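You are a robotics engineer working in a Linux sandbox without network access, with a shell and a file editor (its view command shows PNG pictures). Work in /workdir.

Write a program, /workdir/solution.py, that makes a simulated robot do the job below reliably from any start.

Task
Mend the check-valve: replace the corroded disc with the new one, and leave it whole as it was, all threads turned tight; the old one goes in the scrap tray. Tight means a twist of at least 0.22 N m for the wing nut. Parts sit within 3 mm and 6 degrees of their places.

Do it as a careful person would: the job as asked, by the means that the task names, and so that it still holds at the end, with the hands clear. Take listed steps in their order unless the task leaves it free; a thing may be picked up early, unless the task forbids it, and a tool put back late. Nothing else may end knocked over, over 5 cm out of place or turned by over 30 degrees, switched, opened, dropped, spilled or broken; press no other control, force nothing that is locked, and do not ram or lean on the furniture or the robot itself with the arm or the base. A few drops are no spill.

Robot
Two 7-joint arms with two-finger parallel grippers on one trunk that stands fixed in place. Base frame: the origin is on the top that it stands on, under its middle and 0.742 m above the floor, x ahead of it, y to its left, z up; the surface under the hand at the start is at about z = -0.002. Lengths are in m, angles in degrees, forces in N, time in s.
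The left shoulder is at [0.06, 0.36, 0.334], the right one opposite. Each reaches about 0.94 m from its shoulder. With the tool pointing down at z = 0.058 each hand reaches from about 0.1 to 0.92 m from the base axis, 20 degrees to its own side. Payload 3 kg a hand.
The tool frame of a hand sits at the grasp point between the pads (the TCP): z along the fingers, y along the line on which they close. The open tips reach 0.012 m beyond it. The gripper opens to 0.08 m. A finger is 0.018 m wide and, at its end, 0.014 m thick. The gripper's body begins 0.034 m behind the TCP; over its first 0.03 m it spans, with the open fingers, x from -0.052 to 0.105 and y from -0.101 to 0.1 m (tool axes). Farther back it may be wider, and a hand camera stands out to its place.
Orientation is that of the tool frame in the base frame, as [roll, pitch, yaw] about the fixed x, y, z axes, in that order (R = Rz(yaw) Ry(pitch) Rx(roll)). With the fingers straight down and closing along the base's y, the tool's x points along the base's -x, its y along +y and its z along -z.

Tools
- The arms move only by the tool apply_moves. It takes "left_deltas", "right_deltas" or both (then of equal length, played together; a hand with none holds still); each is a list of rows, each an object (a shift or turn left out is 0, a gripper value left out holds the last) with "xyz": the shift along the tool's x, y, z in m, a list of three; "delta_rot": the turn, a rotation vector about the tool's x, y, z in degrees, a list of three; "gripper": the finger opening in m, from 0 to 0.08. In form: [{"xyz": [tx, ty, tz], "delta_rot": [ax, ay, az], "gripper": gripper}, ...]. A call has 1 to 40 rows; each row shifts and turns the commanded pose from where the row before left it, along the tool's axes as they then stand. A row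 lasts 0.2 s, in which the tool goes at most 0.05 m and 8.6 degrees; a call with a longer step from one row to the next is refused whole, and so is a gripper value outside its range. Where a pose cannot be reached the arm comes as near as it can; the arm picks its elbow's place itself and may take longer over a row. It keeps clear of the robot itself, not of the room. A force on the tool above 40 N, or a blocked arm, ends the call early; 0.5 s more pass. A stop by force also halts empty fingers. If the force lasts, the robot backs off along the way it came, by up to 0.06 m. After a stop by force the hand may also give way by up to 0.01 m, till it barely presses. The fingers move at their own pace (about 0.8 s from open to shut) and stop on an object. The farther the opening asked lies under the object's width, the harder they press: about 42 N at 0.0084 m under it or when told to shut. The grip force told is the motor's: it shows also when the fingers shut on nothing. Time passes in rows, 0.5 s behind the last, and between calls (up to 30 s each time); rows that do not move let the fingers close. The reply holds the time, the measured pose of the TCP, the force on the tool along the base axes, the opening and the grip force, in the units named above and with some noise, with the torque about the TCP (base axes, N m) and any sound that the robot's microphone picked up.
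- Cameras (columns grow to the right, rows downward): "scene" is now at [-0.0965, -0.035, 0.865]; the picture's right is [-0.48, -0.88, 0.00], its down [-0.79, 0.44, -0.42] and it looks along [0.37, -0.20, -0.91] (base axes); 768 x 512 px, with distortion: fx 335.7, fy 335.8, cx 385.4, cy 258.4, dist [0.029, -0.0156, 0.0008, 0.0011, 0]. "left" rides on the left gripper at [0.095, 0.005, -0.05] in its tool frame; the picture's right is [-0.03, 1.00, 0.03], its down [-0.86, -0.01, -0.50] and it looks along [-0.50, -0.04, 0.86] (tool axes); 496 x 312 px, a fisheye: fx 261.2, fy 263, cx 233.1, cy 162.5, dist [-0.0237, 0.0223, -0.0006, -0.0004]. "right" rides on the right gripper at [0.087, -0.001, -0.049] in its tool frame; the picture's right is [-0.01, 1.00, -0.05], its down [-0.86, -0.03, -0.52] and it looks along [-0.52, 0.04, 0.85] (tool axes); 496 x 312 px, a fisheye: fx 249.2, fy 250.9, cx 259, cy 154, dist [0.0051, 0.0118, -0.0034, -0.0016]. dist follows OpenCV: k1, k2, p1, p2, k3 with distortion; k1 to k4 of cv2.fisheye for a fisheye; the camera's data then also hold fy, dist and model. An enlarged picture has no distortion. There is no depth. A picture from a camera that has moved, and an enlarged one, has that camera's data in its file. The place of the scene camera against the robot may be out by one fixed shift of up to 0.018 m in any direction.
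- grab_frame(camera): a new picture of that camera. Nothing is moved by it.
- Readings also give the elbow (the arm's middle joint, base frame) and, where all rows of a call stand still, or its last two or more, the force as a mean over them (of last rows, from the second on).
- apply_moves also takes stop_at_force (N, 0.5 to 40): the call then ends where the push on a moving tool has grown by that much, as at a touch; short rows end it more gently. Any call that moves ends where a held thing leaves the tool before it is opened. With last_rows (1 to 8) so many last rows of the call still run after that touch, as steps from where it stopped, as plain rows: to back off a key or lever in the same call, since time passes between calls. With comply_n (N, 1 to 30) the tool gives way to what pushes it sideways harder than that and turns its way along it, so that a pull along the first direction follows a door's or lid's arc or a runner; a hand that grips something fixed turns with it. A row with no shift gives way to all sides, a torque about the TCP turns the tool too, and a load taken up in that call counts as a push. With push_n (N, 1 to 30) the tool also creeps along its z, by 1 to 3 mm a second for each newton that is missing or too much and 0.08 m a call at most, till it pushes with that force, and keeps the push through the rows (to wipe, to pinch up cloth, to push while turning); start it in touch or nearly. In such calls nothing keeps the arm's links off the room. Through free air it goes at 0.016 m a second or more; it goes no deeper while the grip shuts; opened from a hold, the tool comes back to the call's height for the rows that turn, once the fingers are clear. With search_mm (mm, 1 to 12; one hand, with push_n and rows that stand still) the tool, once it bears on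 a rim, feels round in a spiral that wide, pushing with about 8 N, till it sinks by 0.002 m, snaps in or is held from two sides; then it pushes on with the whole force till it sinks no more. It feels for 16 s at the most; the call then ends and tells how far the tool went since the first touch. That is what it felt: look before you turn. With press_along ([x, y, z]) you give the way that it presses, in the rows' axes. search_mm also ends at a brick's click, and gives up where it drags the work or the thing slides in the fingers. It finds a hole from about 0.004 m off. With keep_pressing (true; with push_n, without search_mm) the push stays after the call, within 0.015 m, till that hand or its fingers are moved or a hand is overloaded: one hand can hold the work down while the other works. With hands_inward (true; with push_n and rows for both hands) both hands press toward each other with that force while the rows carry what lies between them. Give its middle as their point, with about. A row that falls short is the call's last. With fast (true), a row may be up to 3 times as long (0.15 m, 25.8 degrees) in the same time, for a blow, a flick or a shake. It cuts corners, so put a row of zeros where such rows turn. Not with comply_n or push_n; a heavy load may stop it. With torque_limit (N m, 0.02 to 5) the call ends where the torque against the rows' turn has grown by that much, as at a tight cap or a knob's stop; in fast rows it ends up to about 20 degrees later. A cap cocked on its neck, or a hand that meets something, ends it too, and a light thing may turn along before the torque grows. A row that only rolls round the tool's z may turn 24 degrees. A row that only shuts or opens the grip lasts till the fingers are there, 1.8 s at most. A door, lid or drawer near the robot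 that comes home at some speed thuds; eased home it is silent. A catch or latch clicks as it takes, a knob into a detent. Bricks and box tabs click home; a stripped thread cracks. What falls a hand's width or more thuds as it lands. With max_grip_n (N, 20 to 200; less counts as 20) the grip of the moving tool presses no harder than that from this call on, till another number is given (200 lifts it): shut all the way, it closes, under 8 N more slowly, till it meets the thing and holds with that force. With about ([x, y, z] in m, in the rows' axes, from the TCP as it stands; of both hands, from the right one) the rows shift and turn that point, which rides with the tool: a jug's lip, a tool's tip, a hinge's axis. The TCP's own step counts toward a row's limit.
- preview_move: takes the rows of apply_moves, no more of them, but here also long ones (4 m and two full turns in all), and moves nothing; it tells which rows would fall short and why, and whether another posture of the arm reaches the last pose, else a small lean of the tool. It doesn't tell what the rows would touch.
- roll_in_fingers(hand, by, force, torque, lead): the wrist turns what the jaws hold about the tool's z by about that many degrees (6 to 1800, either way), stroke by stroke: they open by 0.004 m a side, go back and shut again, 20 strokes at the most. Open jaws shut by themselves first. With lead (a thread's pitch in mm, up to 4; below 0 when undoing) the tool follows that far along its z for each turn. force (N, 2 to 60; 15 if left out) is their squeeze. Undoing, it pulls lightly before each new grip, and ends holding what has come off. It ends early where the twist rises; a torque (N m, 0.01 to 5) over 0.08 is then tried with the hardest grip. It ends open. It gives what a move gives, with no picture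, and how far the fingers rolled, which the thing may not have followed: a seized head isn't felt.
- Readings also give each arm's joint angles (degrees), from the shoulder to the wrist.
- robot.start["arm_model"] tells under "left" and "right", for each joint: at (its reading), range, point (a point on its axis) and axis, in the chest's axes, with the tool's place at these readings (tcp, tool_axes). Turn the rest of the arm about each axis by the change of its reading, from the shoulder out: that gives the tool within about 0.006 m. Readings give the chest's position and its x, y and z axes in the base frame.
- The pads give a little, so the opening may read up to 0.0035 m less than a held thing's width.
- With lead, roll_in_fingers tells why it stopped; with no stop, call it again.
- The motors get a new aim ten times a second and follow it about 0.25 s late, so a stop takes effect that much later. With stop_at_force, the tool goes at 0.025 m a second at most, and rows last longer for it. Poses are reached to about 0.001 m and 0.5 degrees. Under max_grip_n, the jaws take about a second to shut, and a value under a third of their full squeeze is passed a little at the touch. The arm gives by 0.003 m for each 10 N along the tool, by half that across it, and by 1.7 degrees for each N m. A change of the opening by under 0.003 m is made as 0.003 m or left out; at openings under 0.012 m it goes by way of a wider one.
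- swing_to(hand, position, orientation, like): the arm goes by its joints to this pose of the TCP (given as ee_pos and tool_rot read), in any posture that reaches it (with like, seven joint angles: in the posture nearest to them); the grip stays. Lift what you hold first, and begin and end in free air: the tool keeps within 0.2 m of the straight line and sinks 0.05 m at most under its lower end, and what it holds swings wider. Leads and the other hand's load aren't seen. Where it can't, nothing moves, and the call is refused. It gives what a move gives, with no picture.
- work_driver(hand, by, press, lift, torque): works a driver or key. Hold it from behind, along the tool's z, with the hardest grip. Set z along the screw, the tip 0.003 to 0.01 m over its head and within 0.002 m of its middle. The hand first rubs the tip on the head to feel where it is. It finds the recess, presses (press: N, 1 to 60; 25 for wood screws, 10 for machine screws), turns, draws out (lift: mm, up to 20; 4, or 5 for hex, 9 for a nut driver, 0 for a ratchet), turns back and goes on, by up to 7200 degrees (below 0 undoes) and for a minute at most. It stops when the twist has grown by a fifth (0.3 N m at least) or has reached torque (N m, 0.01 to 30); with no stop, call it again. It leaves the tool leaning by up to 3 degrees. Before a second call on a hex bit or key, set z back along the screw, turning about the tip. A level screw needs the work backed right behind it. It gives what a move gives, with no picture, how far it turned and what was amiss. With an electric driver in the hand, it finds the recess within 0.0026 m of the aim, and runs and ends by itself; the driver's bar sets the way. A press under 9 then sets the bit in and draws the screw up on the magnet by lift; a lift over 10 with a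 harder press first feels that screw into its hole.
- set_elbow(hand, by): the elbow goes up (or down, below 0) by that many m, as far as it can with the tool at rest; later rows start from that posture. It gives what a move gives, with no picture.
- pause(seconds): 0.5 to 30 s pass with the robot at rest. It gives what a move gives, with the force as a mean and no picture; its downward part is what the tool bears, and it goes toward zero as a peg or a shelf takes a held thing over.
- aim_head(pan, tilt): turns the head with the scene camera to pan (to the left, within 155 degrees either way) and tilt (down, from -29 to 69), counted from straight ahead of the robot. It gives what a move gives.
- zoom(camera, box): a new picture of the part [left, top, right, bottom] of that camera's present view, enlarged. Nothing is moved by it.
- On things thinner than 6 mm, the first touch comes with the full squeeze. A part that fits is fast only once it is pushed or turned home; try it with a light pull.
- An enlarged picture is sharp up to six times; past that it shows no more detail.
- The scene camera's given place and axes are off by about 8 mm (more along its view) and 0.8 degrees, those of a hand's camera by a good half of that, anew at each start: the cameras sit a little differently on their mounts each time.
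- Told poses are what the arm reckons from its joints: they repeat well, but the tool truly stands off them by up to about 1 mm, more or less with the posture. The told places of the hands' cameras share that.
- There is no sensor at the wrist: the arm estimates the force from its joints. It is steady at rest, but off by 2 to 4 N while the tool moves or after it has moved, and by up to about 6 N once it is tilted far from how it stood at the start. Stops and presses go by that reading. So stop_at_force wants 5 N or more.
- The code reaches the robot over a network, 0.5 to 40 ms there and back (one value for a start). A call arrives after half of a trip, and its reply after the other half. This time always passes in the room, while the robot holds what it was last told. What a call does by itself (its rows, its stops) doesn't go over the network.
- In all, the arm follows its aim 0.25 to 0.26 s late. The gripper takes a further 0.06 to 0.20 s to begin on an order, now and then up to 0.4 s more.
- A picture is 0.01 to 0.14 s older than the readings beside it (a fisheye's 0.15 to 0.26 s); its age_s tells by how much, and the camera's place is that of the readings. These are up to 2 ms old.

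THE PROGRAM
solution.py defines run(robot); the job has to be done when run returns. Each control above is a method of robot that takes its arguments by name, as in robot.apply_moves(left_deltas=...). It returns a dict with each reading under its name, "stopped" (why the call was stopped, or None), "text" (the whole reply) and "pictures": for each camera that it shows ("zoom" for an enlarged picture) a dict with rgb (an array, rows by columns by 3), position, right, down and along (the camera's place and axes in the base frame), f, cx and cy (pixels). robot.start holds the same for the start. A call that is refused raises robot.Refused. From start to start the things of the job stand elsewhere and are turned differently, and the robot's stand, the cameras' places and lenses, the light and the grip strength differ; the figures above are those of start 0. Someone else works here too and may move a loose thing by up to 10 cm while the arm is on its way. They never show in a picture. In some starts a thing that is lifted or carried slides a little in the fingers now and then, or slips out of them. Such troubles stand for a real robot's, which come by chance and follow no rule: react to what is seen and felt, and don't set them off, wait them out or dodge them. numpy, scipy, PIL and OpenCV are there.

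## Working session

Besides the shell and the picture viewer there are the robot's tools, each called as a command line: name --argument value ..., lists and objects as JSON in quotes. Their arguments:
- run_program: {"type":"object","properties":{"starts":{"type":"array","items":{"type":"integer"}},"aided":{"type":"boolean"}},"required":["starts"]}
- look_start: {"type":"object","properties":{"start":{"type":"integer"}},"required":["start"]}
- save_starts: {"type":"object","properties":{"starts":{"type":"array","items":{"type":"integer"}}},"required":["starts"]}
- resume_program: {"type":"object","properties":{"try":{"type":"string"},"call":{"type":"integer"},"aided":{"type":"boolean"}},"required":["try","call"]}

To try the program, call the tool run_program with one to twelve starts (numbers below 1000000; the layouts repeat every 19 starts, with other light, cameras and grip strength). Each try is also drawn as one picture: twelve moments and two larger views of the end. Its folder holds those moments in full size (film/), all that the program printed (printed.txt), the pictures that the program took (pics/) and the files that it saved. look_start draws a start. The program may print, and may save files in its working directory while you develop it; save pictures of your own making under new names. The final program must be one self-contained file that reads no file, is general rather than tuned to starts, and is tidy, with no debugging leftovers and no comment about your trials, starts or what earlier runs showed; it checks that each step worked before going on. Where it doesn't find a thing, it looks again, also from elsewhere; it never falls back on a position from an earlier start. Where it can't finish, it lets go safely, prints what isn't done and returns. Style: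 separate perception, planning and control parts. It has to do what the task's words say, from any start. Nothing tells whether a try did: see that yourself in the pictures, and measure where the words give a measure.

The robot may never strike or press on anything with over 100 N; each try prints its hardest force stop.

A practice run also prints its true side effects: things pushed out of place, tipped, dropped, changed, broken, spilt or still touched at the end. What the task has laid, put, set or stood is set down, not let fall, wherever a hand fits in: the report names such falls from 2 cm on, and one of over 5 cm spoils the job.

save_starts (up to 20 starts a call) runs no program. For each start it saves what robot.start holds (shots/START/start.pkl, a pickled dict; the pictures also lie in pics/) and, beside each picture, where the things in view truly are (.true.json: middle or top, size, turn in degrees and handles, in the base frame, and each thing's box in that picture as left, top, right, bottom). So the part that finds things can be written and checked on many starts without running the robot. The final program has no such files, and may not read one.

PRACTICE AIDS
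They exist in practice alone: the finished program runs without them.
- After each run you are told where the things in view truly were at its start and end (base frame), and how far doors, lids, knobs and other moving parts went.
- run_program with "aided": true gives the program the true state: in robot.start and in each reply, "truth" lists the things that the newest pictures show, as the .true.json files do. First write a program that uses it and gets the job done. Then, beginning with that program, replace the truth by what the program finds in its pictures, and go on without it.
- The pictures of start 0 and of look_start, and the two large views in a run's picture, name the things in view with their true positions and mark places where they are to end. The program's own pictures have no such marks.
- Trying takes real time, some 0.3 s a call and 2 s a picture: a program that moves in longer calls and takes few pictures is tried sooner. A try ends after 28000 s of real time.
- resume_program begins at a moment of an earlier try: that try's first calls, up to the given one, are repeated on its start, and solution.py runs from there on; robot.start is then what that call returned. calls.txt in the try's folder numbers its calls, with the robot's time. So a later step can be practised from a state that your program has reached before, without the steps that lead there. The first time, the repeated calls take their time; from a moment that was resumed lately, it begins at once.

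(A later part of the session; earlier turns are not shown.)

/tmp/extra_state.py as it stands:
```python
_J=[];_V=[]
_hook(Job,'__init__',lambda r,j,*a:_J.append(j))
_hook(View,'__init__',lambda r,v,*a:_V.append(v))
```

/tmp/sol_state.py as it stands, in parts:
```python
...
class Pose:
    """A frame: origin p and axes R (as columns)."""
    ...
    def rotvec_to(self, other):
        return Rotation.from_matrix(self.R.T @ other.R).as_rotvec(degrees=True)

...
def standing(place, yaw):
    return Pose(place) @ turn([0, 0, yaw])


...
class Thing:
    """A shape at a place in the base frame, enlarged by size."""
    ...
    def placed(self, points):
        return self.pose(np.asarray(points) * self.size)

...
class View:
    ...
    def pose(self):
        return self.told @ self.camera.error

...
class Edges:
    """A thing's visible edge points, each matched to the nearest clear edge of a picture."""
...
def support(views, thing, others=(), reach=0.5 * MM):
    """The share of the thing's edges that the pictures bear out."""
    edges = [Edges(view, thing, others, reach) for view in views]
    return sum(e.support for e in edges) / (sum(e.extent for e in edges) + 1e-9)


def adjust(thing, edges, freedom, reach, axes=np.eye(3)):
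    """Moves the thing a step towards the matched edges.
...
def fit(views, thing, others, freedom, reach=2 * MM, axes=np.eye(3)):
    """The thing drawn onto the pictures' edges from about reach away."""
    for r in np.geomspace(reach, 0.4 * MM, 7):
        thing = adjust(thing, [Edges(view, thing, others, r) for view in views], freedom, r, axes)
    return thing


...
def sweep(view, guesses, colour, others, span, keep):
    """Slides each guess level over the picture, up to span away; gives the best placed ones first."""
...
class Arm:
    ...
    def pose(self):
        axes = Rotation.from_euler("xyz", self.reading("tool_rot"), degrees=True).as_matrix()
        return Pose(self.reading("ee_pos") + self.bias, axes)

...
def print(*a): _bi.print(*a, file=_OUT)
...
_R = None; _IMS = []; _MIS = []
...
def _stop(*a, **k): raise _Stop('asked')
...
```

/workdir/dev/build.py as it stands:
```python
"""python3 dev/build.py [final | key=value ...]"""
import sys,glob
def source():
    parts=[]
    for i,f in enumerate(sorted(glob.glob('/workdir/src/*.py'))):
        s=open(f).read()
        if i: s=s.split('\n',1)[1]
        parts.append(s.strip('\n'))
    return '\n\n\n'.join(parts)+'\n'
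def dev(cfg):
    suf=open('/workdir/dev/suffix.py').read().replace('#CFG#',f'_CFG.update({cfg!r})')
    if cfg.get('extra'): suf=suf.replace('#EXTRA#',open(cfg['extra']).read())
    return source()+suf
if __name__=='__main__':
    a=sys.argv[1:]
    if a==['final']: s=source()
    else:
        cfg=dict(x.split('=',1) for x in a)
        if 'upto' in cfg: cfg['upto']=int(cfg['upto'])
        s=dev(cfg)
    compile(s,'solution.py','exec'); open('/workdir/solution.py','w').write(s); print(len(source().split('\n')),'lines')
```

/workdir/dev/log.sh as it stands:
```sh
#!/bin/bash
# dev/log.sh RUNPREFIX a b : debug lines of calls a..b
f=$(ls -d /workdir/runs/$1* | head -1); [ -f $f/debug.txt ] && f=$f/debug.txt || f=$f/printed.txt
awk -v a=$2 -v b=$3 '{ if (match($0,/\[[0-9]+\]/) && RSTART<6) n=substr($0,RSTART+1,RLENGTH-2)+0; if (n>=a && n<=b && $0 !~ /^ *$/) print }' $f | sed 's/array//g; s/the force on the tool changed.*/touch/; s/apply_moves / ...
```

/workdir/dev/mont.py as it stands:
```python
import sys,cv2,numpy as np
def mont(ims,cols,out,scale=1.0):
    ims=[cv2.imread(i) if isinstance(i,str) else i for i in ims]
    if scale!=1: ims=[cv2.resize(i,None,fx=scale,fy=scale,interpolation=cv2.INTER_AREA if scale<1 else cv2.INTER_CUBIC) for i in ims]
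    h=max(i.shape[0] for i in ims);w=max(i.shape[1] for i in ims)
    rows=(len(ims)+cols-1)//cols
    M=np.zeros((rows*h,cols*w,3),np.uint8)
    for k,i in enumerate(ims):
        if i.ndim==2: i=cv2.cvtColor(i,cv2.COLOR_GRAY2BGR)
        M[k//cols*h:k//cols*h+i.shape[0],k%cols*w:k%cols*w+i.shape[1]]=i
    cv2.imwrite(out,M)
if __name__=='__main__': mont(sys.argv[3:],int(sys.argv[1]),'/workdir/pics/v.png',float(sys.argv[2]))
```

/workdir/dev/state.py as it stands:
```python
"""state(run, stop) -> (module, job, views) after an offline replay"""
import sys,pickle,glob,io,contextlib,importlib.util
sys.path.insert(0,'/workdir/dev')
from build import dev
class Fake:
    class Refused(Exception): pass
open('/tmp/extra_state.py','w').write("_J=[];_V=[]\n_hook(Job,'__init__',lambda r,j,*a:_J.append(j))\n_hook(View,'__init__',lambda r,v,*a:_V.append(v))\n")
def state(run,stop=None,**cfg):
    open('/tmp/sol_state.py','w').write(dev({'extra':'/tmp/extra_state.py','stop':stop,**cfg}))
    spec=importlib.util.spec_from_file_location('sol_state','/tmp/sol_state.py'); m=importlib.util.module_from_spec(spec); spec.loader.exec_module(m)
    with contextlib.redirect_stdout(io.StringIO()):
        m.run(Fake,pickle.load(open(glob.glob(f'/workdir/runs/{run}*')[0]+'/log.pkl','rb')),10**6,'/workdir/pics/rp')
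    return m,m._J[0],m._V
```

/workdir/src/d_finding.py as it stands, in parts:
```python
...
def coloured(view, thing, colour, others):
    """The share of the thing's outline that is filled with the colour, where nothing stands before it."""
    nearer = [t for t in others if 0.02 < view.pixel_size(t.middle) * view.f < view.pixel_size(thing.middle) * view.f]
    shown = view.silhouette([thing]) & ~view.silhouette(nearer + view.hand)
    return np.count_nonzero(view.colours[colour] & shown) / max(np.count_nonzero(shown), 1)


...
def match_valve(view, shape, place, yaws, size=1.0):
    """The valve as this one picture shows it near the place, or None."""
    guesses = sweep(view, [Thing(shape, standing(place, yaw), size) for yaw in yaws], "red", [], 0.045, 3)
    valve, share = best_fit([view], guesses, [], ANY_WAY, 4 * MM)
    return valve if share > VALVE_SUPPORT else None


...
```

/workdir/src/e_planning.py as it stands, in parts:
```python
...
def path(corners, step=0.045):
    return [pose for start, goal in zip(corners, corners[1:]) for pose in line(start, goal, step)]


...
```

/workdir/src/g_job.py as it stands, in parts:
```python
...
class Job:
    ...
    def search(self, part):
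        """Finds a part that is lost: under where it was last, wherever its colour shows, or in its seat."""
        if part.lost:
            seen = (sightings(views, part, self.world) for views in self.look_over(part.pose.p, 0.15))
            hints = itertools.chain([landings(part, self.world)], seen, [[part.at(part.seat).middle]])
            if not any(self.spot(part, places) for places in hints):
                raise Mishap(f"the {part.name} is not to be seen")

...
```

run_program --starts '[119,120,121,122,123,124,125,126,127,128,129,130]' --aided true

```text
start 119: the program ran to its end; ended at 853 s after 350 calls; force stops 0; side effects: none; picture: runs/084_start119/film.png
truly, at the start (base frame, m): new disc middle [0.347, -0.097, 0.027], turned 105.0 degrees; valve bonnet middle [0.36, -0.264, 0.081], turned -86.0 degrees; wing nut middle [0.356, -0.209, 0.083], turned 52.0 degrees; wing nut middle [0.365, -0.319, 0.083], turned 16.0 degrees; scrap tray top [0.326, -0.48, -0.004], turned -97.0 degrees; valve leaflet middle [0.564, -0.322, 0.131], turned -80.0 degrees; scrap tray middle [0.326, -0.48, 0.008], turned -97.0 degrees; clamping nut middle [0.324, -0.687, 0.0], turned -41.0 degrees; clamping nut middle [0.237, -0.69, 0.0], turned -91.0 degrees; channel plate middle [0.367, -0.799, 0.007], turned -91.0 degrees; channel plate middle [0.437, -0.819, 0.007], turned -96.0 degrees
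truly, at the end (base frame, m): new disc middle [0.361, -0.264, 0.054], turned 160.0 degrees; valve bonnet middle [0.36, -0.264, 0.081], turned -86.0 degrees; wing nut middle [0.356, -0.209, 0.082], turned 162.0 degrees; wing nut middle [0.365, -0.319, 0.082], turned -97.0 degrees; corroded disc middle [0.326, -0.48, 0.031], turned -86.0 degrees; scrap tray top [0.326, -0.48, -0.004], turned -97.0 degrees; injector leaflet middle [0.525, 0.5, 0.131], turned -82.0 degrees; nozzle middle [0.356, 0.357, 0.023], turned -153.0 degrees; cap nut middle [0.322, 0.26, 0.021], turned -38.0 degrees
[194] the bonnet left the fingers
The valve has its new disc and is closed tight; the corroded disc is in the scrap tray.
calls 351 clock 853 real 765 cpu 54

start 120: the program ran to its end; ended at 937 s after 323 calls; force stops 0; side effects: none; picture: runs/084_start120/film.png
truly, at the start (base frame, m): new disc middle [0.27, -0.073, 0.033], turned -179.0 degrees; valve bonnet middle [0.345, -0.24, 0.087], turned -83.0 degrees; wing nut middle [0.339, -0.185, 0.09], turned -167.0 degrees; wing nut middle [0.352, -0.294, 0.09], turned -38.0 degrees; scrap tray top [0.259, -0.447, 0.002], turned -134.0 degrees; valve leaflet middle [0.594, -0.218, 0.134], turned -85.0 degrees; scrap tray middle [0.259, -0.447, 0.012], turned -134.0 degrees; clamping nut middle [0.317, -0.625, 0.006], turned -128.0 degrees; clamping nut middle [0.23, -0.671, 0.006], turned -128.0 degrees
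truly, at the end (base frame, m): new disc middle [0.27, -0.073, 0.033], turned -179.0 degrees; valve bonnet middle [0.345, -0.24, 0.087], turned -83.0 degrees; wing nut middle [0.282, 0.039, 0.009], turned 129.0 degrees; wing nut middle [0.352, -0.294, 0.091], turned 137.0 degrees; scrap tray top [0.259, -0.447, 0.002], turned -134.0 degrees; injector leaflet middle [0.469, 0.473, 0.134], turned -91.0 degrees; cap nut middle [0.312, 0.276, 0.029], turned -69.0 degrees; nozzle middle [0.321, 0.389, 0.028], turned -109.0 degrees
[92] the wing nut is not where it was
[105] the left arm was stopped: stopped in row 4 (left hand): the held thing left the tool; the commanded pose
[107] the wing nut left the fingers
[117] the wing nut is not where it was
[145] the wing nut left the fingers
[155] the wing nut is not where it was
[166] the wing nut is not where it was
[191] the wing nut is not where it was
[215] the wing nut is not where it was
[243] the wing nut left the fingers
Stopped because the wing nut left the fingers. Not done: take the second nut off; lift the bonnet off; put the corroded disc in the scrap tray; put th
calls 324 clock 937 real 896 cpu 249

start 121: the program ran to its end; ended at 787 s after 319 calls; force stops 0; side effects: none; picture: runs/084_start121/film.png
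truly, at the start (base frame, m): new disc middle [0.184, -0.199, 0.036], turned -119.0 degrees; valve bonnet middle [0.378, -0.2, 0.091], turned -84.0 degrees; wing nut middle [0.372, -0.143, 0.093], turned -169.0 degrees; wing nut middle [0.384, -0.256, 0.094], turned 150.0 degrees; scrap tray top [0.354, -0.438, 0.004], turned -41.0 degrees; scrap tray middle [0.354, -0.438, 0.015], turned -41.0 degrees; clamping nut middle [0.335, -0.612, 0.008], turned -85.0 degrees; clamping nut middle [0.276, -0.616, 0.008], turned -47.0 degrees; valve leaflet middle [0.608, -0.264, 0.127], turned -96.0 degrees; plate rest middle [0.399, -0.743, 0.006], turned -71.0 degrees; channel plate middle [0.318, -0.766, 0.015], turned -84.0 degrees; channel plate middle [0.407, -0.757, 0.015], turned -84.0 degrees; channel plate middle [0.228, -0.776, 0.015], turned -83.0 degrees; channel plate middle [0.535, -0.754, 0.015], turned -87.0 degrees
truly, at the end (base frame, m): valve bonnet middle [0.378, -0.2, 0.091], turned -84.0 degrees; wing nut middle [0.372, -0.143, 0.092], turned 79.0 degrees; wing nut middle [0.384, -0.256, 0.092], turned 164.0 degrees; corroded disc middle [0.343, -0.428, 0.04], turned 125.0 degrees; scrap tray top [0.354, -0.438, 0.004], turned -41.0 degrees; injector leaflet middle [0.495, 0.498, 0.127], turned -72.0 degrees; cap nut middle [0.382, 0.3, 0.031], turned -74.0 degrees; nozzle middle [0.265, 0.344, 0.03], turned -85.0 degrees
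The valve has its new disc and is closed tight; the corroded disc is in the scrap tray.
calls 320 clock 787 real 713 cpu 42

start 122: the program ran to its end; ended at 804 s after 325 calls; force stops 0; side effects: none; picture: runs/084_start122/film.png
truly, at the start (base frame, m): new disc middle [0.264, -0.146, 0.027], turned -137.0 degrees; valve bonnet middle [0.371, -0.196, 0.082], turned -86.0 degrees; wing nut middle [0.367, -0.141, 0.082], turned -86.0 degrees; wing nut middle [0.375, -0.251, 0.084], turned 166.0 degrees; scrap tray top [0.331, -0.417, -0.004], turned -65.0 degrees; valve leaflet middle [0.591, -0.296, 0.123], turned -98.0 degrees; scrap tray middle [0.331, -0.417, 0.006], turned -65.0 degrees; clamping nut middle [0.291, -0.605, 0.0], turned -71.0 degrees; clamping nut middle [0.42, -0.609, 0.0], turned -130.0 degrees
truly, at the end (base frame, m): valve bonnet middle [0.372, -0.196, 0.081], turned -86.0 degrees; wing nut middle [0.367, -0.141, 0.082], turned 150.0 degrees; wing nut middle [0.375, -0.251, 0.082], turned -164.0 degrees; corroded disc middle [0.329, -0.405, 0.031], turned -85.0 degrees; scrap tray top [0.331, -0.417, -0.004], turned -65.0 degrees; injector leaflet middle [0.501, 0.563, 0.123], turned -83.0 degrees; cap nut middle [0.36, 0.301, 0.025], turned -66.0 degrees; nozzle middle [0.299, 0.435, 0.022], turned -127.0 degrees; stop disc middle [0.296, 0.371, -0.002], turned -60.0 degrees
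The valve has its new disc and is closed tight; the corroded disc is in the scrap tray.
calls 326 clock 804 real 746 cpu 41

start 123: the program ran to its end; ended at 746 s after 305 calls; force stops 0; side effects: none; picture: runs/084_start123/film.png
truly, at the start (base frame, m): new disc middle [0.405, -0.091, 0.027], turned -158.0 degrees; valve bonnet middle [0.404, -0.222, 0.083], turned -85.0 degrees; wing nut middle [0.399, -0.166, 0.083], turned -85.0 degrees; wing nut middle [0.409, -0.278, 0.085], turned -178.0 degrees; scrap tray top [0.356, -0.437, -0.005], turned -64.0 degrees; valve leaflet middle [0.638, -0.092, 0.121], turned -89.0 degrees; clamping nut middle [0.349, -0.646, 0.0], turned -76.0 degrees; clamping nut middle [0.417, -0.645, 0.0], turned -92.0 degrees; scrap tray middle [0.356, -0.437, 0.006], turned -64.0 degrees; channel plate middle [0.411, -0.78, 0.008], turned -93.0 degrees; channel plate middle [0.335, -0.788, 0.008], turned -85.0 degrees; plate rest middle [0.386, -0.803, -0.001], turned -88.0 degrees; channel plate middle [0.275, -0.805, 0.008], turned -85.0 degrees; channel plate middle [0.531, -0.775, 0.008], turned -85.0 degrees
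truly, at the end (base frame, m): new disc middle [0.404, -0.223, 0.055], turned -157.0 degrees; valve bonnet middle [0.404, -0.222, 0.082], turned -84.0 degrees; wing nut middle [0.399, -0.166, 0.083], turned -35.0 degrees; wing nut middle [0.409, -0.278, 0.083], turned -95.0 degrees; corroded disc middle [0.348, -0.424, 0.031], turned 125.0 degrees; scrap tray top [0.356, -0.437, -0.005], turned -64.0 degrees; injector leaflet middle [0.525, 0.469, 0.121], turned -67.0 degrees; cap nut middle [0.334, 0.316, 0.021], turned -53.0 degrees; nozzle middle [0.34, 0.388, 0.02], turned -75.0 degrees
The valve has its new disc and is closed tight; the corroded disc is in the scrap tray.
calls 306 clock 746 real 686 cpu 41

start 124: the program ran to its end; ended at 801 s after 329 calls; force stops 0; side effects: none; picture: runs/084_start124/film.png
truly, at the start (base frame, m): new disc middle [0.239, -0.171, 0.029], turned 147.0 degrees; valve bonnet middle [0.342, -0.281, 0.084], turned -95.0 degrees; wing nut middle [0.347, -0.225, 0.085], turned -95.0 degrees; wing nut middle [0.336, -0.338, 0.086], turned 162.0 degrees; scrap tray top [0.254, -0.472, -0.004], turned -102.0 degrees; valve leaflet middle [0.563, -0.19, 0.127], turned -93.0 degrees; scrap tray middle [0.254, -0.472, 0.008], turned -102.0 degrees; clamping nut middle [0.25, -0.653, 0.0], turned -91.0 degrees
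truly, at the end (base frame, m): valve bonnet middle [0.342, -0.281, 0.084], turned -95.0 degrees; wing nut middle [0.347, -0.225, 0.085], turned 163.0 degrees; wing nut middle [0.336, -0.338, 0.085], turned -81.0 degrees; corroded disc middle [0.283, -0.479, 0.033], turned -110.0 degrees; scrap tray top [0.254, -0.472, -0.004], turned -102.0 degrees; injector leaflet middle [0.6, 0.403, 0.127], turned -98.0 degrees; cap nut middle [0.427, 0.216, 0.021], turned -134.0 degrees; nozzle middle [0.371, 0.275, 0.021], turned -87.0 degrees; stop disc middle [0.296, 0.333, -0.002], turned -110.0 degrees; copper ring middle [0.284, 0.266, 0.011], turned -81.0 degrees
The valve has its new disc and is closed tight; the corroded disc is in the scrap tray.
calls 330 clock 801 real 715 cpu 47

start 125: the program ran to its end; ended at 891 s after 360 calls; force stops 0; side effects: none; picture: runs/084_start125/film.png
truly, at the start (base frame, m): new disc middle [0.485, -0.258, 0.028], turned -71.0 degrees; valve bonnet middle [0.356, -0.297, 0.085], turned -96.0 degrees; wing nut middle [0.362, -0.24, 0.085], turned -96.0 degrees; wing nut middle [0.349, -0.355, 0.086], turned -37.0 degrees; scrap tray top [0.364, -0.522, -0.005], turned -140.0 degrees; scrap tray middle [0.364, -0.522, 0.006], turned -140.0 degrees; clamping nut middle [0.275, -0.702, -0.001], turned -88.0 degrees; clamping nut middle [0.21, -0.695, -0.001], turned -114.0 degrees; valve leaflet middle [0.608, -0.326, 0.116], turned -96.0 degrees; cap nut middle [0.423, 0.202, 0.023], turned -83.0 degrees; channel plate middle [0.376, -0.818, 0.001], turned -81.0 degrees
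truly, at the end (base frame, m): new disc middle [0.356, -0.297, 0.056], turned -71.0 degrees; valve bonnet middle [0.356, -0.298, 0.084], turned -96.0 degrees; wing nut middle [0.362, -0.24, 0.085], turned -167.0 degrees; wing nut middle [0.349, -0.355, 0.085], turned -77.0 degrees; corroded disc middle [0.366, -0.524, 0.032], turned -96.0 degrees; scrap tray top [0.364, -0.522, -0.005], turned -140.0 degrees; injector leaflet middle [0.627, 0.42, 0.116], turned -88.0 degrees; nozzle middle [0.49, 0.302, 0.021], turned -170.0 degrees; cap nut middle [0.423, 0.202, 0.023], turned -83.0 degrees; copper ring middle [0.353, 0.225, 0.01], turned -96.0 degrees; ring peg middle [0.353, 0.225, 0.002], turned -96.0 degrees; stop disc middle [0.29, 0.333, -0.003], turned -61.0 degrees
The valve has its new disc and is closed tight; the corroded disc is in the scrap tray.
calls 361 clock 891 real 776 cpu 43

start 126: the program ran to its end; ended at 948 s after 385 calls; force stops 0; side effects: none; picture: runs/084_start126/film.png
truly, at the start (base frame, m): new disc middle [0.172, -0.201, 0.03], turned 89.0 degrees; valve bonnet middle [0.353, -0.282, 0.084], turned -85.0 degrees; wing nut middle [0.348, -0.227, 0.084], turned -85.0 degrees; wing nut middle [0.358, -0.337, 0.085], turned 12.0 degrees; scrap tray top [0.256, -0.52, -0.002], turned -107.0 degrees; valve leaflet middle [0.551, -0.304, 0.119], turned -101.0 degrees; scrap tray middle [0.256, -0.52, 0.008], turned -107.0 degrees; cap nut middle [0.303, 0.242, 0.027], turned -30.0 degrees
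truly, at the end (base frame, m): new disc middle [0.354, -0.281, 0.056], turned 74.0 degrees; valve bonnet middle [0.353, -0.281, 0.084], turned -86.0 degrees; wing nut middle [0.348, -0.227, 0.085], turned 135.0 degrees; wing nut middle [0.358, -0.337, 0.084], turned -157.0 degrees; corroded disc middle [0.276, -0.528, 0.033], turned -147.0 degrees; injector leaflet middle [0.453, 0.443, 0.119], turned -84.0 degrees; cap nut middle [0.303, 0.242, 0.027], turned -30.0 degrees; nozzle middle [0.311, 0.325, 0.024], turned -135.0 degrees
[189] the corroded disc left the fingers
The valve has its new disc and is closed tight; the corroded disc is in the scrap tray.
calls 386 clock 948 real 834 cpu 56

start 127: the program ran to its end; ended at 756 s after 314 calls; force stops 0; side effects: none; picture: runs/084_start127/film.png
truly, at the start (base frame, m): new disc middle [0.244, -0.171, 0.035], turned -103.0 degrees; valve bonnet middle [0.386, -0.251, 0.09], turned -90.0 degrees; wing nut middle [0.386, -0.194, 0.091], turned -90.0 degrees; wing nut middle [0.386, -0.307, 0.091], turned -90.0 degrees; scrap tray top [0.365, -0.427, 0.003], turned -96.0 degrees; scrap tray middle [0.365, -0.427, 0.014], turned -96.0 degrees; clamping nut middle [0.282, -0.665, 0.007], turned -67.0 degrees; valve leaflet middle [0.633, -0.291, 0.129], turned -91.0 degrees; clamping nut middle [0.219, -0.658, 0.007], turned -81.0 degrees; cap nut middle [0.403, 0.201, 0.029], turned -84.0 degrees
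truly, at the end (base frame, m): new disc middle [0.386, -0.25, 0.063], turned -103.0 degrees; valve bonnet middle [0.387, -0.25, 0.09], turned -90.0 degrees; wing nut middle [0.386, -0.194, 0.091], turned 70.0 degrees; wing nut middle [0.386, -0.307, 0.091], turned 40.0 degrees; corroded disc middle [0.37, -0.419, 0.039], turned 120.0 degrees; scrap tray top [0.365, -0.427, 0.003], turned -96.0 degrees; injector leaflet middle [0.606, 0.446, 0.129], turned -87.0 degrees; nozzle middle [0.377, 0.385, 0.029], turned -91.0 degrees; cap nut middle [0.403, 0.201, 0.029], turned -84.0 degrees; stop disc middle [0.341, 0.302, 0.005], turned -32.0 degrees; copper ring middle [0.327, 0.213, 0.019], turned -127.0 degrees; ring peg middle [0.327, 0.213, 0.011], turned -127.0 degrees
The valve has its new disc and is closed tight; the corroded disc is in the scrap tray.
calls 315 clock 756 real 712 cpu 38

start 128: the program ran to its end; ended at 789 s after 320 calls; force stops 0; side effects: none; picture: runs/084_start128/film.png
truly, at the start (base frame, m): new disc middle [0.454, -0.182, 0.03], turned -79.0 degrees; valve bonnet middle [0.367, -0.239, 0.083], turned -89.0 degrees; wing nut middle [0.366, -0.185, 0.085], turned -165.0 degrees; wing nut middle [0.368, -0.293, 0.085], turned -32.0 degrees; scrap tray top [0.314, -0.415, 0.0], turned -109.0 degrees; valve leaflet middle [0.588, -0.147, 0.121], turned -85.0 degrees; clamping nut middle [0.364, -0.637, 0.004], turned -99.0 degrees; scrap tray middle [0.314, -0.415, 0.01], turned -109.0 degrees; clamping nut middle [0.297, -0.652, 0.004], turned -111.0 degrees; channel plate middle [0.363, -0.768, 0.012], turned -88.0 degrees; channel plate middle [0.461, -0.803, 0.012], turned -92.0 degrees; plate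 rest middle [0.35, -0.807, 0.003], turned -60.0 degrees; channel plate middle [0.263, -0.798, 0.012], turned -89.0 degrees; cap nut middle [0.364, 0.247, 0.027], turned -53.0 degrees
truly, at the end (base frame, m): new disc middle [0.367, -0.239, 0.056], turned -79.0 degrees; valve bonnet middle [0.367, -0.238, 0.083], turned -88.0 degrees; wing nut middle [0.366, -0.185, 0.084], turned -178.0 degrees; wing nut middle [0.368, -0.293, 0.084], turned -71.0 degrees; corroded disc middle [0.318, -0.406, 0.034], turned -89.0 degrees; scrap tray top [0.314, -0.415, 0.0], turned -109.0 degrees; injector leaflet middle [0.557, 0.541, 0.121], turned -77.0 degrees; nozzle middle [0.413, 0.357, 0.025], turned -82.0 degrees; cap nut middle [0.364, 0.247, 0.027], turned -53.0 degrees; copper ring middle [0.275, 0.282, 0.015], turned -51.0 degrees; stop disc middle [0.284, 0.368, 0.002], turned -38.0 degrees
The valve has its new disc and is closed tight; the corroded disc is in the scrap tray.
calls 321 clock 789 real 718 cpu 40

start 129: the program ran to its end; ended at 842 s after 337 calls; force stops 0; side effects: none; picture: runs/084_start129/film.png
truly, at the start (base frame, m): new disc middle [0.166, -0.073, 0.028], turned 167.0 degrees; valve bonnet middle [0.363, -0.201, 0.083], turned -84.0 degrees; wing nut middle [0.357, -0.145, 0.085], turned -25.0 degrees; wing nut middle [0.369, -0.256, 0.086], turned -73.0 degrees; scrap tray top [0.383, -0.441, -0.003], turned -105.0 degrees; valve leaflet middle [0.585, -0.306, 0.124], turned -88.0 degrees; scrap tray middle [0.383, -0.441, 0.008], turned -105.0 degrees; clamping nut middle [0.401, -0.604, 0.001], turned -59.0 degrees; clamping nut middle [0.311, -0.608, 0.001], turned -56.0 degrees; channel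 plate middle [0.392, -0.758, 0.009], turned -84.0 degrees
truly, at the end (base frame, m): valve bonnet middle [0.363, -0.201, 0.083], turned -84.0 degrees; wing nut middle [0.357, -0.145, 0.084], turned 131.0 degrees; wing nut middle [0.369, -0.257, 0.084], turned 51.0 degrees; corroded disc middle [0.385, -0.431, 0.032], turned 81.0 degrees; scrap tray top [0.383, -0.441, -0.003], turned -105.0 degrees; injector leaflet middle [0.473, 0.562, 0.124], turned -81.0 degrees; cap nut middle [0.358, 0.262, 0.021], turned -27.0 degrees; nozzle middle [0.33, 0.436, 0.022], turned -89.0 degrees
The valve has its new disc and is closed tight; the corroded disc is in the scrap tray.
calls 338 clock 842 real 741 cpu 43

start 130: the program ran to its end; ended at 837 s after 341 calls; force stops 0; side effects: none; picture: runs/084_start130/film.png
truly, at the start (base frame, m): new disc middle [0.39, -0.115, 0.034], turned -131.0 degrees; valve bonnet middle [0.374, -0.329, 0.091], turned -86.0 degrees; wing nut middle [0.37, -0.271, 0.093], turned 60.0 degrees; wing nut middle [0.378, -0.386, 0.091], turned -86.0 degrees; scrap tray top [0.345, -0.519, 0.001], turned -112.0 degrees; valve leaflet middle [0.594, -0.436, 0.125], turned -81.0 degrees; scrap tray middle [0.345, -0.519, 0.011], turned -112.0 degrees
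truly, at the end (base frame, m): new disc middle [0.374, -0.328, 0.062], turned -87.0 degrees; valve bonnet middle [0.374, -0.329, 0.09], turned -87.0 degrees; wing nut middle [0.37, -0.271, 0.091], turned 3.0 degrees; wing nut middle [0.378, -0.386, 0.091], turned 74.0 degrees; corroded disc middle [0.347, -0.515, 0.038], turned -86.0 degrees; scrap tray top [0.345, -0.519, 0.001], turned -112.0 degrees; injector leaflet middle [0.565, 0.386, 0.125], turned -90.0 degrees; nozzle middle [0.38, 0.256, 0.029], turned -127.0 degrees; cap nut middle [0.302, 0.219, 0.029], turned -110.0 degrees
[189] the bonnet is not where it was
The valve has its new disc and is closed tight; the corroded disc is in the scrap tray.
calls 342 clock 837 real 762 cpu 52
```

```bash
cd /workdir && dev/log.sh 084_start120 0 34 200 | grep -v sightings; dev/log.sh 084_start120 80 170 160; grep -c . runs/084_start120/debug.txt; grep " stud " runs/084_start120/debug.txt | cut -c1-120 | head -30
```

```text
[0] 0s == survey left
[6] 12s leaflet [ 489.8 -232.2 -5. ] yaw 4.0 0.45 err [-4.4 -7.2 1. ] yaw 89.0 tilt 0.0/0 #0
[21] 36s calib [ 346. -239. 1.] yaw -83.6 size 0.9486 cam [ 5.3 2.7 12.3] [ 0.2 -0.2 0.6] ['0.24#1', '0.52#2', '0.61#3', '0.48#4', '0.40#5', '0.53#6']
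[21] 36s leaflet [ 493.3 -221.2 1. ] yaw 3.0 0.45999999999999996 err [-0.8 2. 7. ] yaw 88.0 tilt 0.0/0 #7
[27] 50s tray [ 258.1 -437.4 1. ] yaw 135.2 [141. 112. 60.] err [-0.9 9.6 4. ] yaw 89.2 tilt 0.0/0 #8
[34] 69s anyhow new disc [271.5 -72.7 -0.1] yaw -100.3 sup 0.50 err [1.6 0.4 1. ] yaw 78.7 tilt 0.3/0 ['#12', '#13', '#14']
[34] 69s == take_off wing nut left
[80] 194s bare True [286. 41. 1.] #19
[82] 196s held wing nut shift [0. 2.1 0.3] turn [-0.2 2.4 15.4] sup 0.50 err [ 3.3 -0.7 -4. ] yaw -26.0 tilt 2.2/1 #20
[84] 202s held wing nut shift [ 0.4 0.4 -0.9] turn [ -0.4 -0.8 -25.1] sup 0.82 err [ 3.6 0.3 -3.1] yaw -0.9 tilt 1.1/1 #21
[86] 205s held wing nut shift [0.1 0. 0.3] turn [ 0. 0.1 -0.1] sup 0.81 err [ 3. 1.5 -2.7] yaw -0.9 tilt 0.0/1 #22
 [87] stopped in row 21 (left hand): touch
[87] 211s lowered, left -6.0 F [-0.9 0.3 -0.6]
[90] 214s match wing nut [280.6 42.7 1. ] yaw 129.6 sup 0.61 err [-1.4 3.7 2.7] yaw 0.6 tilt 0.0/0 #23
[90] 214s == put_aside wing nut left
[90] 214s == take_off wing nut left
[92] 217s stud h 2.66 (was 0.00) yaw 51 dyaw 51 sup 0.45 err [0.6 2. 0.9] yaw 5.3 tilt 0.0/0 #24
[92] 217s MISHAP the wing nut is not where it was
[92] 217s == free_hand left
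[92] 217s == take_off wing nut left
[99] 234s anyhow wing nut [ 352.6 -295.2 81.9] yaw 141.9 sup 0.62 err [ 0.5 -1.1 2.6] yaw -0.1 tilt 0.5/0 ['#25', '#26', '#27']
[99] 234s == put_aside wing nut left
[101] 253s match wing nut [ 351.7 -291.3 81.9] yaw -38.7 sup 0.67 err [-0.3 2.7 2.6] yaw -0.7 tilt 0.0/0 #28
 [105] stopped in row 4 (left hand): the held thing left the tool; is now the measured one
[105] 259s MISHAP the left arm was stopped: stopped in row 4 (left hand): the held thing left the tool; the commanded pose is now the measured one
[105] 259s == free_hand left
[106] 259s held wing nut shift [-2.1 -0.4 27.8] turn [-0. 0.6 0.1] sup 0.79 err [1. 1.3 0.1] yaw -0.6 tilt 0.5/0 #29
[107] 268s MISHAP the wing nut left the fingers
[107] 268s == free_hand left
[108] 269s == take_off wing nut left
[115] 284s anyhow wing nut [ 352.9 -294.7 81.4] yaw 142.0 sup 0.69 err [ 0.7 -0.8 2.2] yaw -0.0 tilt 1.2/0 ['#30', '#31', '#32']
[117] 299s stud h -0.24 (was 3.92) yaw 52 dyaw 7 sup 0.34 err [-0.3 1.7 -2. ] yaw 6.9 tilt 0.0/0 #33
[117] 299s MISHAP the wing nut is not where it was
[117] 299s == free_hand left
[117] 299s == take_off wing nut left
[126] 319s anyhow wing nut [ 352.8 -293.3 81.7] yaw 145.2 sup 0.48 err [0.7 0.5 2.5] yaw 3.2 tilt 0.7/0 ['#34', '#35', '#36']
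[132] 346s sightings wing nut [([ 351.3, -292.7, 88.7]), ([ 314.9, -618.4, 11.6]), ([ 331.7, -562.4, 85.4]), ([ 260.2, -614.8, 59.5])] ['#37', '#38', '#39']
[139] 364s anyhow wing nut [ 351. -295.8 78.3] yaw -38.1 sup 0.58 err [-1.1 -1.8 -1. ] yaw -0.1 tilt 0.5/0 ['#40', '#41', '#42']
[139] 364s == put_aside wing nut left
[141] 381s match wing nut [ 353.9 -293.8 78.3] yaw -38.5 sup 0.79 err [ 1.9 0.2 -1. ] yaw -0.5 tilt 0.0/0 #43
 [145] stopped in row 5 (left hand): the held thing left the tool; is now the measured one
[145] 387s MISHAP the wing nut left the fingers
[145] 387s == free_hand left
[146] 388s == take_off wing nut left
[153] 402s anyhow wing nut [ 353.6 -294.3 82.8] yaw -37.7 sup 0.66 err [ 1.6 -0.1 3.5] yaw -0.7 tilt 0.8/0 ['#44', '#45', '#46']
[155] 417s stud h 0.29 (was 5.23) yaw 53 dyaw 7 sup 0.33 err [-0.2 1.7 -1.5] yaw 6.6 tilt 0.0/0 #47
[155] 417s MISHAP the wing nut is not where it was
[155] 417s == free_hand left
[155] 417s == take_off wing nut left
[164] 437s anyhow wing nut [ 353.1 -293.9 81.3] yaw 143.3 sup 0.54 err [ 0.9 -0. 2. ] yaw 0.3 tilt 0.8/0 ['#48', '#49', '#50']
[166] 451s stud h -0.02 (was 3.77) yaw 54 dyaw 7 sup 0.32 err [-0.2 1.6 -1.8] yaw 7.1 tilt 0.0/0 #51
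[166] 451s MISHAP the wing nut is not where it was
[166] 451s == free_hand left
[166] 451s == take_off wing nut left
133
[36] 80s stud h -0.95 (was 0.00) yaw -83 dyaw -83 sup 0.72 err [ 1.8 -0.8 -2.7] yaw 0.2 tilt 0.0/0 #16
[43] 98s stud h 3.10 (was 0.00) yaw 64 dyaw -1 sup 0.77 err [ 1.  -0.8  0.3] yaw -0.3 tilt 0.0/0 #17
[92] 217s stud h 2.66 (was 0.00) yaw 51 dyaw 51 sup 0.45 err [0.6 2.  0.9] yaw 5.3 tilt 0.0/0 #24
[117] 299s stud h -0.24 (was 3.92) yaw 52 dyaw 7 sup 0.34 err [-0.3  1.7 -2. ] yaw 6.9 tilt 0.0/0 #33
[155] 417s stud h 0.29 (was 5.23) yaw 53 dyaw 7 sup 0.33 err [-0.2  1.7 -1.5] yaw 6.6 tilt 0.0/0 #47
[166] 451s stud h -0.02 (was 3.77) yaw 54 dyaw 7 sup 0.32 err [-0.2  1.6 -1.8] yaw 7.1 tilt 0.0/0 #51
[191] 530s stud h -0.02 (was 3.33) yaw 53 dyaw 6 sup 0.34 err [-0.2  1.7 -1.8] yaw 6.5 tilt 0.0/0 #61
[215] 611s stud h -0.51 (was 3.25) yaw 36 dyaw -12 sup 0.29 err [-0.   1.9 -2.3] yaw -10.6 tilt 0.0/0 #71
[298] 868s stud h -0.04 (was 3.94) yaw 48 dyaw 8 sup 0.38 err [-0.3  1.7 -1.8] yaw 7.2 tilt 0.0/0 #98
[305] 886s stud h 0.33 (was 0.64) yaw 52 dyaw -11 sup 0.29 err [ 0.1  2.1 -2.4] yaw 11.0 tilt 0.0/0 #99
```

```bash
cd /workdir && python3 - <<'EOF'
import re,glob,numpy as np
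rows=[]
for f in sorted(glob.glob('runs/0[3-9]*/debug.txt')):
    for l in open(f):
        if ' calib ' in l:
            s=[float(x) for x in re.findall(r"'(0\.\d+)#",l)]
            if s: rows.append((np.mean(s),min(s),f[5:18],l.split('calib')[0],re.search(r'size.*\] \[\'',l)[0][:-3]))
rows=sorted(set(rows)); print(len(rows))
for r in rows[:14]+rows[len(rows)//2:len(rows)//2+1]+rows[-1:]: print(f'{r[0]:.2f} {r[1]:.2f}',*r[2:])
EOF
python3 dev/mont.py 3 1.0 runs/084_start120/ov00[1-6].jpg
```

```text
147
0.46 0.24 084_start120/ [21] 36s  size 0.9486 cam [ 5.3  2.7 12.3] [ 0.2 -0.2  0.6]
0.57 0.51 082_start104/ [20] 38s  size 1.0020 cam [-0.3  1.9 11.2] [-0.  -0.1 -0.7]
0.57 0.45 041_start75/d [19] 36s  size 1.0265 cam [-0.6  0.8  3.7] [-0.1  0.4  0.3]
0.57 0.46 082_start96/d [166] 389s  size 1.0107 cam [-1.7 -4.2 -6.1] [-0.   0.3 -0.2]
0.58 0.50 082_start105/ [20] 36s  size 1.0072 cam [ 4.2 -2.1 -2. ] [ 0.4 -0.1  0. ]
0.58 0.45 037_start55/d [20] 37s  size 0.9536 cam [-1.3 -1.  -1.2] [-0.1  0.2  0.2]
0.58 0.44 034_start41/d [20] 33s  size 0.9648 cam [3.2 1.  1.2] [ 0.1  0.  -0.2]
0.58 0.44 035_start41/d [20] 33s  size 0.9648 cam [3.2 1.  1.2] [ 0.1  0.  -0.2]
0.58 0.44 036_start41/d [20] 33s  size 0.9648 cam [3.2 1.  1.2] [ 0.1  0.  -0.2]
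0.59 0.51 082_start98/d [21] 36s  size 0.9746 cam [-4.8  0.8  8.4] [-0.1 -0.   0.2]
0.59 0.49 034_start43/d [20] 34s  size 0.9837 cam [-4.4  0.5 -7. ] [-0.7  0.2 -0.1]
0.59 0.52 039_start49/d [19] 34s  size 1.0199 cam [-3.9  0.3 -9. ] [ 0.4 -0.3  0.2]
0.60 0.47 082_start106/ [20] 38s  size 1.0220 cam [-1.4  0.7  6. ] [-0.4  0.   0.6]
0.60 0.51 060_start66/d [20] 38s  size 0.9996 cam [ 2.4 -3.1  5. ] [-0.7  0.3  0.5]
0.65 0.56 039_start57/d [20] 37s  size 1.0056 cam [-6.5  1.3  4.1] [ 0.4  0.3 -0.3]
0.74 0.69 084_start124/ [161] 375s  size 1.0098 cam [ 1.3 -4.5  2.1] [-0.2  0.1 -0.7]
```

View /workdir/pics/v.png

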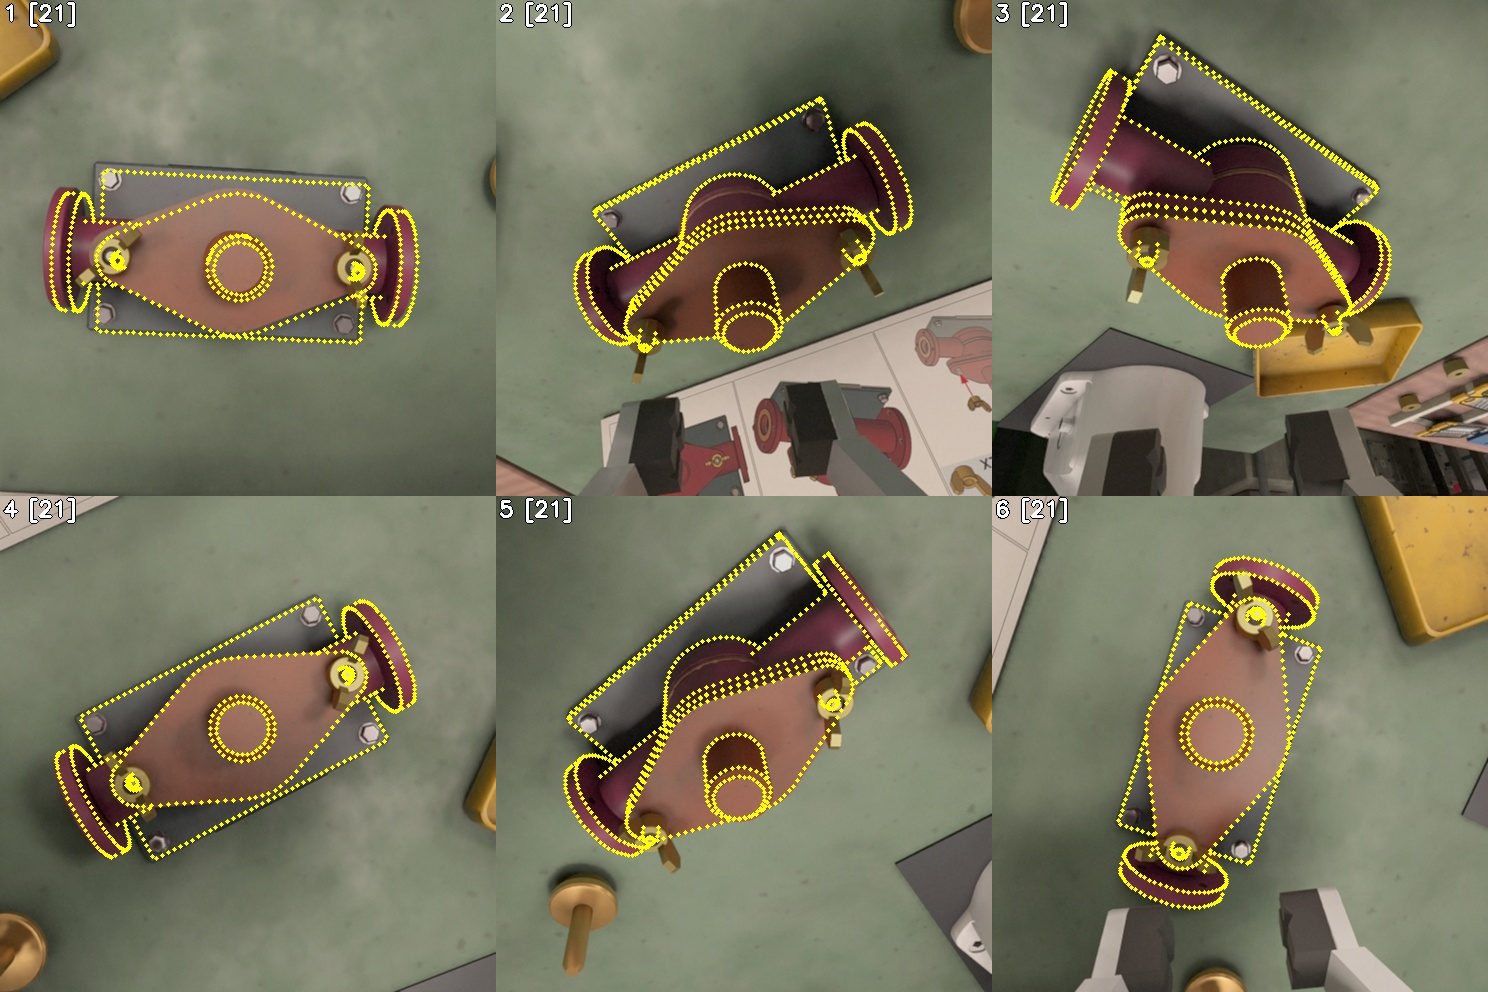

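```bash
cd /workdir && cat > /tmp/tc.py <<'EOF'
import sys,glob,json,time,pickle; sys.path.insert(0,'/workdir/dev')
from state import state
import numpy as np, cv2
np.set_printoptions(precision=2,suppress=True)
open('/tmp/extra_c.py','w').write(open('/tmp/extra_state.py').read()+"_C=[]\n_hook(None,'calibrate',before=lambda *a:(_C.append(a),_stop()))\n")
m,j,V=state('084_start120',None,extra='/tmp/extra_c.py')
views,valve,spread=m._C[0]
print(valve.pose.p,valve.pose.yaw,valve.size)
yaws = valve.pose.yaw + np.array([-4, 0, 4])
for v in views:
    guesses = m.sweep(v, [m.Thing(valve.shape, m.standing(valve.pose.p, yaw), 1) for yaw in yaws], "red", [], 0.045, 3)
    fits=[m.fit([v],g,[],m.ANY_WAY,4e-3) for g in guesses]
    print(v.pose.p,[(round(m.support([v],f),2),f.pose.p*1e3,round(f.pose.tilt,1)) for f in fits], 'red',m.coloured(v,fits[0],'red',[]))
EOF
python3 /tmp/tc.py
```

```text
[ 0.3 -0.2 -0. ] -83.1170711519729 1.0
[ 0.3 -0.3  0.4] [(0.73, array([ 343.2, -247. ,   -1.8]), 0.7), (0.73, array([ 343.2, -247. ,   -1.8]), 0.7), (0.73, array([ 343.2, -247. ,   -1.8]), 0.7)] red 0.6112141558778796
[ 0.2 -0.2  0.2] [(0.59, array([ 341. , -243.1,   -1.8]), 0.8), (0.59, array([ 340.9, -243.1,   -1.8]), 0.8), (0.39, array([ 341.2, -246.7,   -6.3]), 4.5)] red 0.7046556280060072
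[ 0.4 -0.1  0.2] [(0.63, array([ 344.8, -233.9,   -2.7]), 0.5), (0.63, array([ 344.8, -233.9,   -2.7]), 0.5), (0.63, array([ 344.8, -233.9,   -2.6]), 0.5)] red 0.6744842746026378
[ 0.4 -0.2  0.4] [(0.71, array([ 349.4, -234.4,   -3.1]), 0.3), (0.71, array([ 349.4, -234.4,   -3.1]), 0.3), (0.71, array([ 349.4, -234.4,   -3.1]), 0.3)] red 0.6236398588999421
[ 0.5 -0.3  0.3] [(0.6, array([ 348.7, -236.7,   -4.3]), 0.1), (0.6, array([ 348.7, -236.7,   -4.3]), 0.1), (0.6, array([ 348.7, -236.7,   -4.3]), 0.1)] red 0.657116953762466
[ 0.4 -0.2  0.3] [(0.68, array([ 352.8, -238.5,   -0.4]), 0.2), (0.68, array([ 352.8, -238.5,   -0.4]), 0.2), (0.68, array([ 352.8, -238.5,   -0.4]), 0.2)] red 0.651560833062758
```

```bash
cd /workdir && cat >> /tmp/tc.py <<'EOF'
np.set_printoptions(precision=2,suppress=True)
MM=1e-3
matches=[(v,m.match_valve(v,valve.shape,valve.pose.p,yaws,1)) for v in views]
E=[m.Edges(v,x,[],.6e-3) for v,x in matches]
freedom = [0.01, 0.01, 0.01, 0, 0, 2, .04] + [6 * MM] * 3 + [0.6] * 3
cam=views[0].camera
def res(t,e):
    eye=e.view.pose; d=np.sum((e.planes@eye.R.T)*(t.placed(e.points)-eye.p),1); return np.sqrt(np.average(d**2,weights=e.weights))*1e3
for skip in (None,0,1,2,3,4,5):
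    cam.error=m.Pose(); t=valve
    for reach in np.geomspace(20*MM,.5*MM,6):
        t=m.adjust(t,[e for i,e in enumerate(E) if i!=skip],freedom,reach)
        if skip is None or reach<.6e-3: print(skip,round(reach*1e3,1),t.pose.p*1e3,round(t.size,3),cam.error.p*1e3,m.Pose().rotvec_to(cam.error),np.array([res(t,e) for e in E]))
L=m._R.log
for i in range(3,22):
    n,k,r=L[i]
    if n=='zoom': p=r['pictures']['zoom']; print(i,'zoom',np.array(p['position'])*1e3,p['age_s'])
    else: print(i,n,r['left_ee_pos'],r['left_tool_rot'],r['left_joint angles'],r['clock'],r['stopped'])
EOF
python3 /tmp/tc.py | tail -n +8
```

```text
None 20.0 [ 345.48 -239.51    0.26] 0.969 [4.3  2.39 8.37] [-0.    0.18 -0.09] [1.03 0.69 0.75 0.59 0.97 1.2 ]
None 9.6 [ 345.48 -239.51    0.28] 0.968 [4.36 2.37 8.52] [-0.01  0.17  0.19] [1.05 0.69 0.75 0.58 0.99 1.15]
None 4.6 [ 345.48 -239.51    0.33] 0.967 [4.3  2.41 8.72] [0.   0.18 0.19] [1.07 0.68 0.73 0.58 0.98 1.17]
None 2.2 [ 345.48 -239.49    0.44] 0.964 [4.08 2.52 9.31] [0.03 0.2  0.18] [1.15 0.65 0.67 0.57 0.94 1.22]
None 1.0 [ 345.53 -239.45    0.57] 0.961 [ 3.8   2.74 10.06] [0.1  0.24 0.17] [1.32 0.6  0.57 0.55 0.93 1.25]
None 0.5 [ 345.62 -239.4     0.59] 0.959 [ 3.75  2.83 10.52] [0.14 0.24 0.19] [1.48 0.58 0.5  0.56 0.96 1.19]
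0 0.5 [ 346.13 -238.93    0.31] 0.96 [ 6.04  2.72 10.15] [ 0.19 -0.4   0.89] [2.78 0.71 0.44 0.86 0.7  0.72]
1 0.5 [ 344.94 -239.92    1.41] 0.957 [ 2.64  5.14 12.46] [0.51 0.55 0.29] [0.72 1.61 0.52 0.52 0.86 2.18]
2 0.5 [ 344.97 -239.58    1.33] 0.973 [6.92 1.58 5.66] [-0.19 -0.2   0.61] [0.74 1.3  2.29 0.45 0.95 0.65]
3 0.5 [ 345.73 -239.25    1.83] 0.954 [ 5.67  2.71 10.74] [-0.07 -0.3   0.82] [1.88 0.56 0.47 1.34 0.73 1.1 ]
4 0.5 [ 345.59 -239.48   -1.69] 0.977 [1.98 0.57 7.49] [-0.35  0.7  -0.41] [0.69 0.49 0.52 0.79 1.77 1.56]
5 0.5 [ 345.01 -239.83   -1.41] 0.981 [0.82 1.02 6.38] [-0.22  0.86 -0.54] [0.51 0.54 0.89 0.63 0.93 2.55]
3 swing_to [0.4772, -0.0875, 0.3782] [-179.7, -0.3, -179.5] [42.9, 9.6, 4.3, 99.4, -0.3, 71.1, 47.7] 7.2 None
4 apply_moves [0.3286, -0.1685, 0.351] [-179.9, -9.8, 90.0] [47.9, 13.1, 18.3, 97.8, -8.1, 78.9, -21.8] 11.9 None
5 zoom [327.5 -84.6 415.1] 0.241
6 zoom [327.5 -84.6 415.2] 0.254
7 apply_moves [0.3833, -0.242, 0.2913] [-179.9, -29.9, -165.2] [46.6, 33.2, 10.3, 78.8, 22.9, 79.8, 64.2] 17.4 None
8 zoom [ 329.  -257.3  380.3] 0.259
9 zoom [ 329.  -257.3  380.3] 0.256
10 apply_moves [0.3276, -0.2439, 0.162] [180.0, 0.0, 165.1] [60.6, 30.7, 6.1, 101.3, -4.2, 48.2, 53.8] 20.8 None
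11 zoom [ 237.4 -220.8  211.2] 0.243
12 apply_moves [0.3714, -0.1891, 0.1768] [-179.8, 14.9, 45.0] [24.4, 28.7, 35.6, 111.4, -2.4, 41.9, -77.1] 25.8 None
13 zoom [ 443.4 -115.8  200.4] 0.23
14 apply_moves [0.3003, -0.2106, 0.2914] [-179.9, -29.9, -15.1] [34.2, 10.9, 38.8, 118.2, -46.7, 45.6, -92.1] 30.0 None
15 zoom [ 354.9 -224.6  380.3] 0.252
16 zoom [ 354.9 -224.6  380.3] 0.249
17 apply_moves [0.4168, -0.2655, 0.2808] [-179.9, 0.2, -30.1] [31.6, 40.9, 41.3, 76.2, -26.9, 72.9, -136.4] 32.8 None
18 zoom [ 497.9 -311.5  329.4] 0.248
19 zoom [ 497.9 -311.5  329.4] 0.245
20 apply_moves [0.3216, -0.191, 0.1612] [-179.7, -30.0, -60.1] [33.0, 23.4, 25.2, 126.0, -69.6, 7.2, -118.7] 36.2 None
21 zoom [ 350.1 -239.4  250.2] 0.245
```

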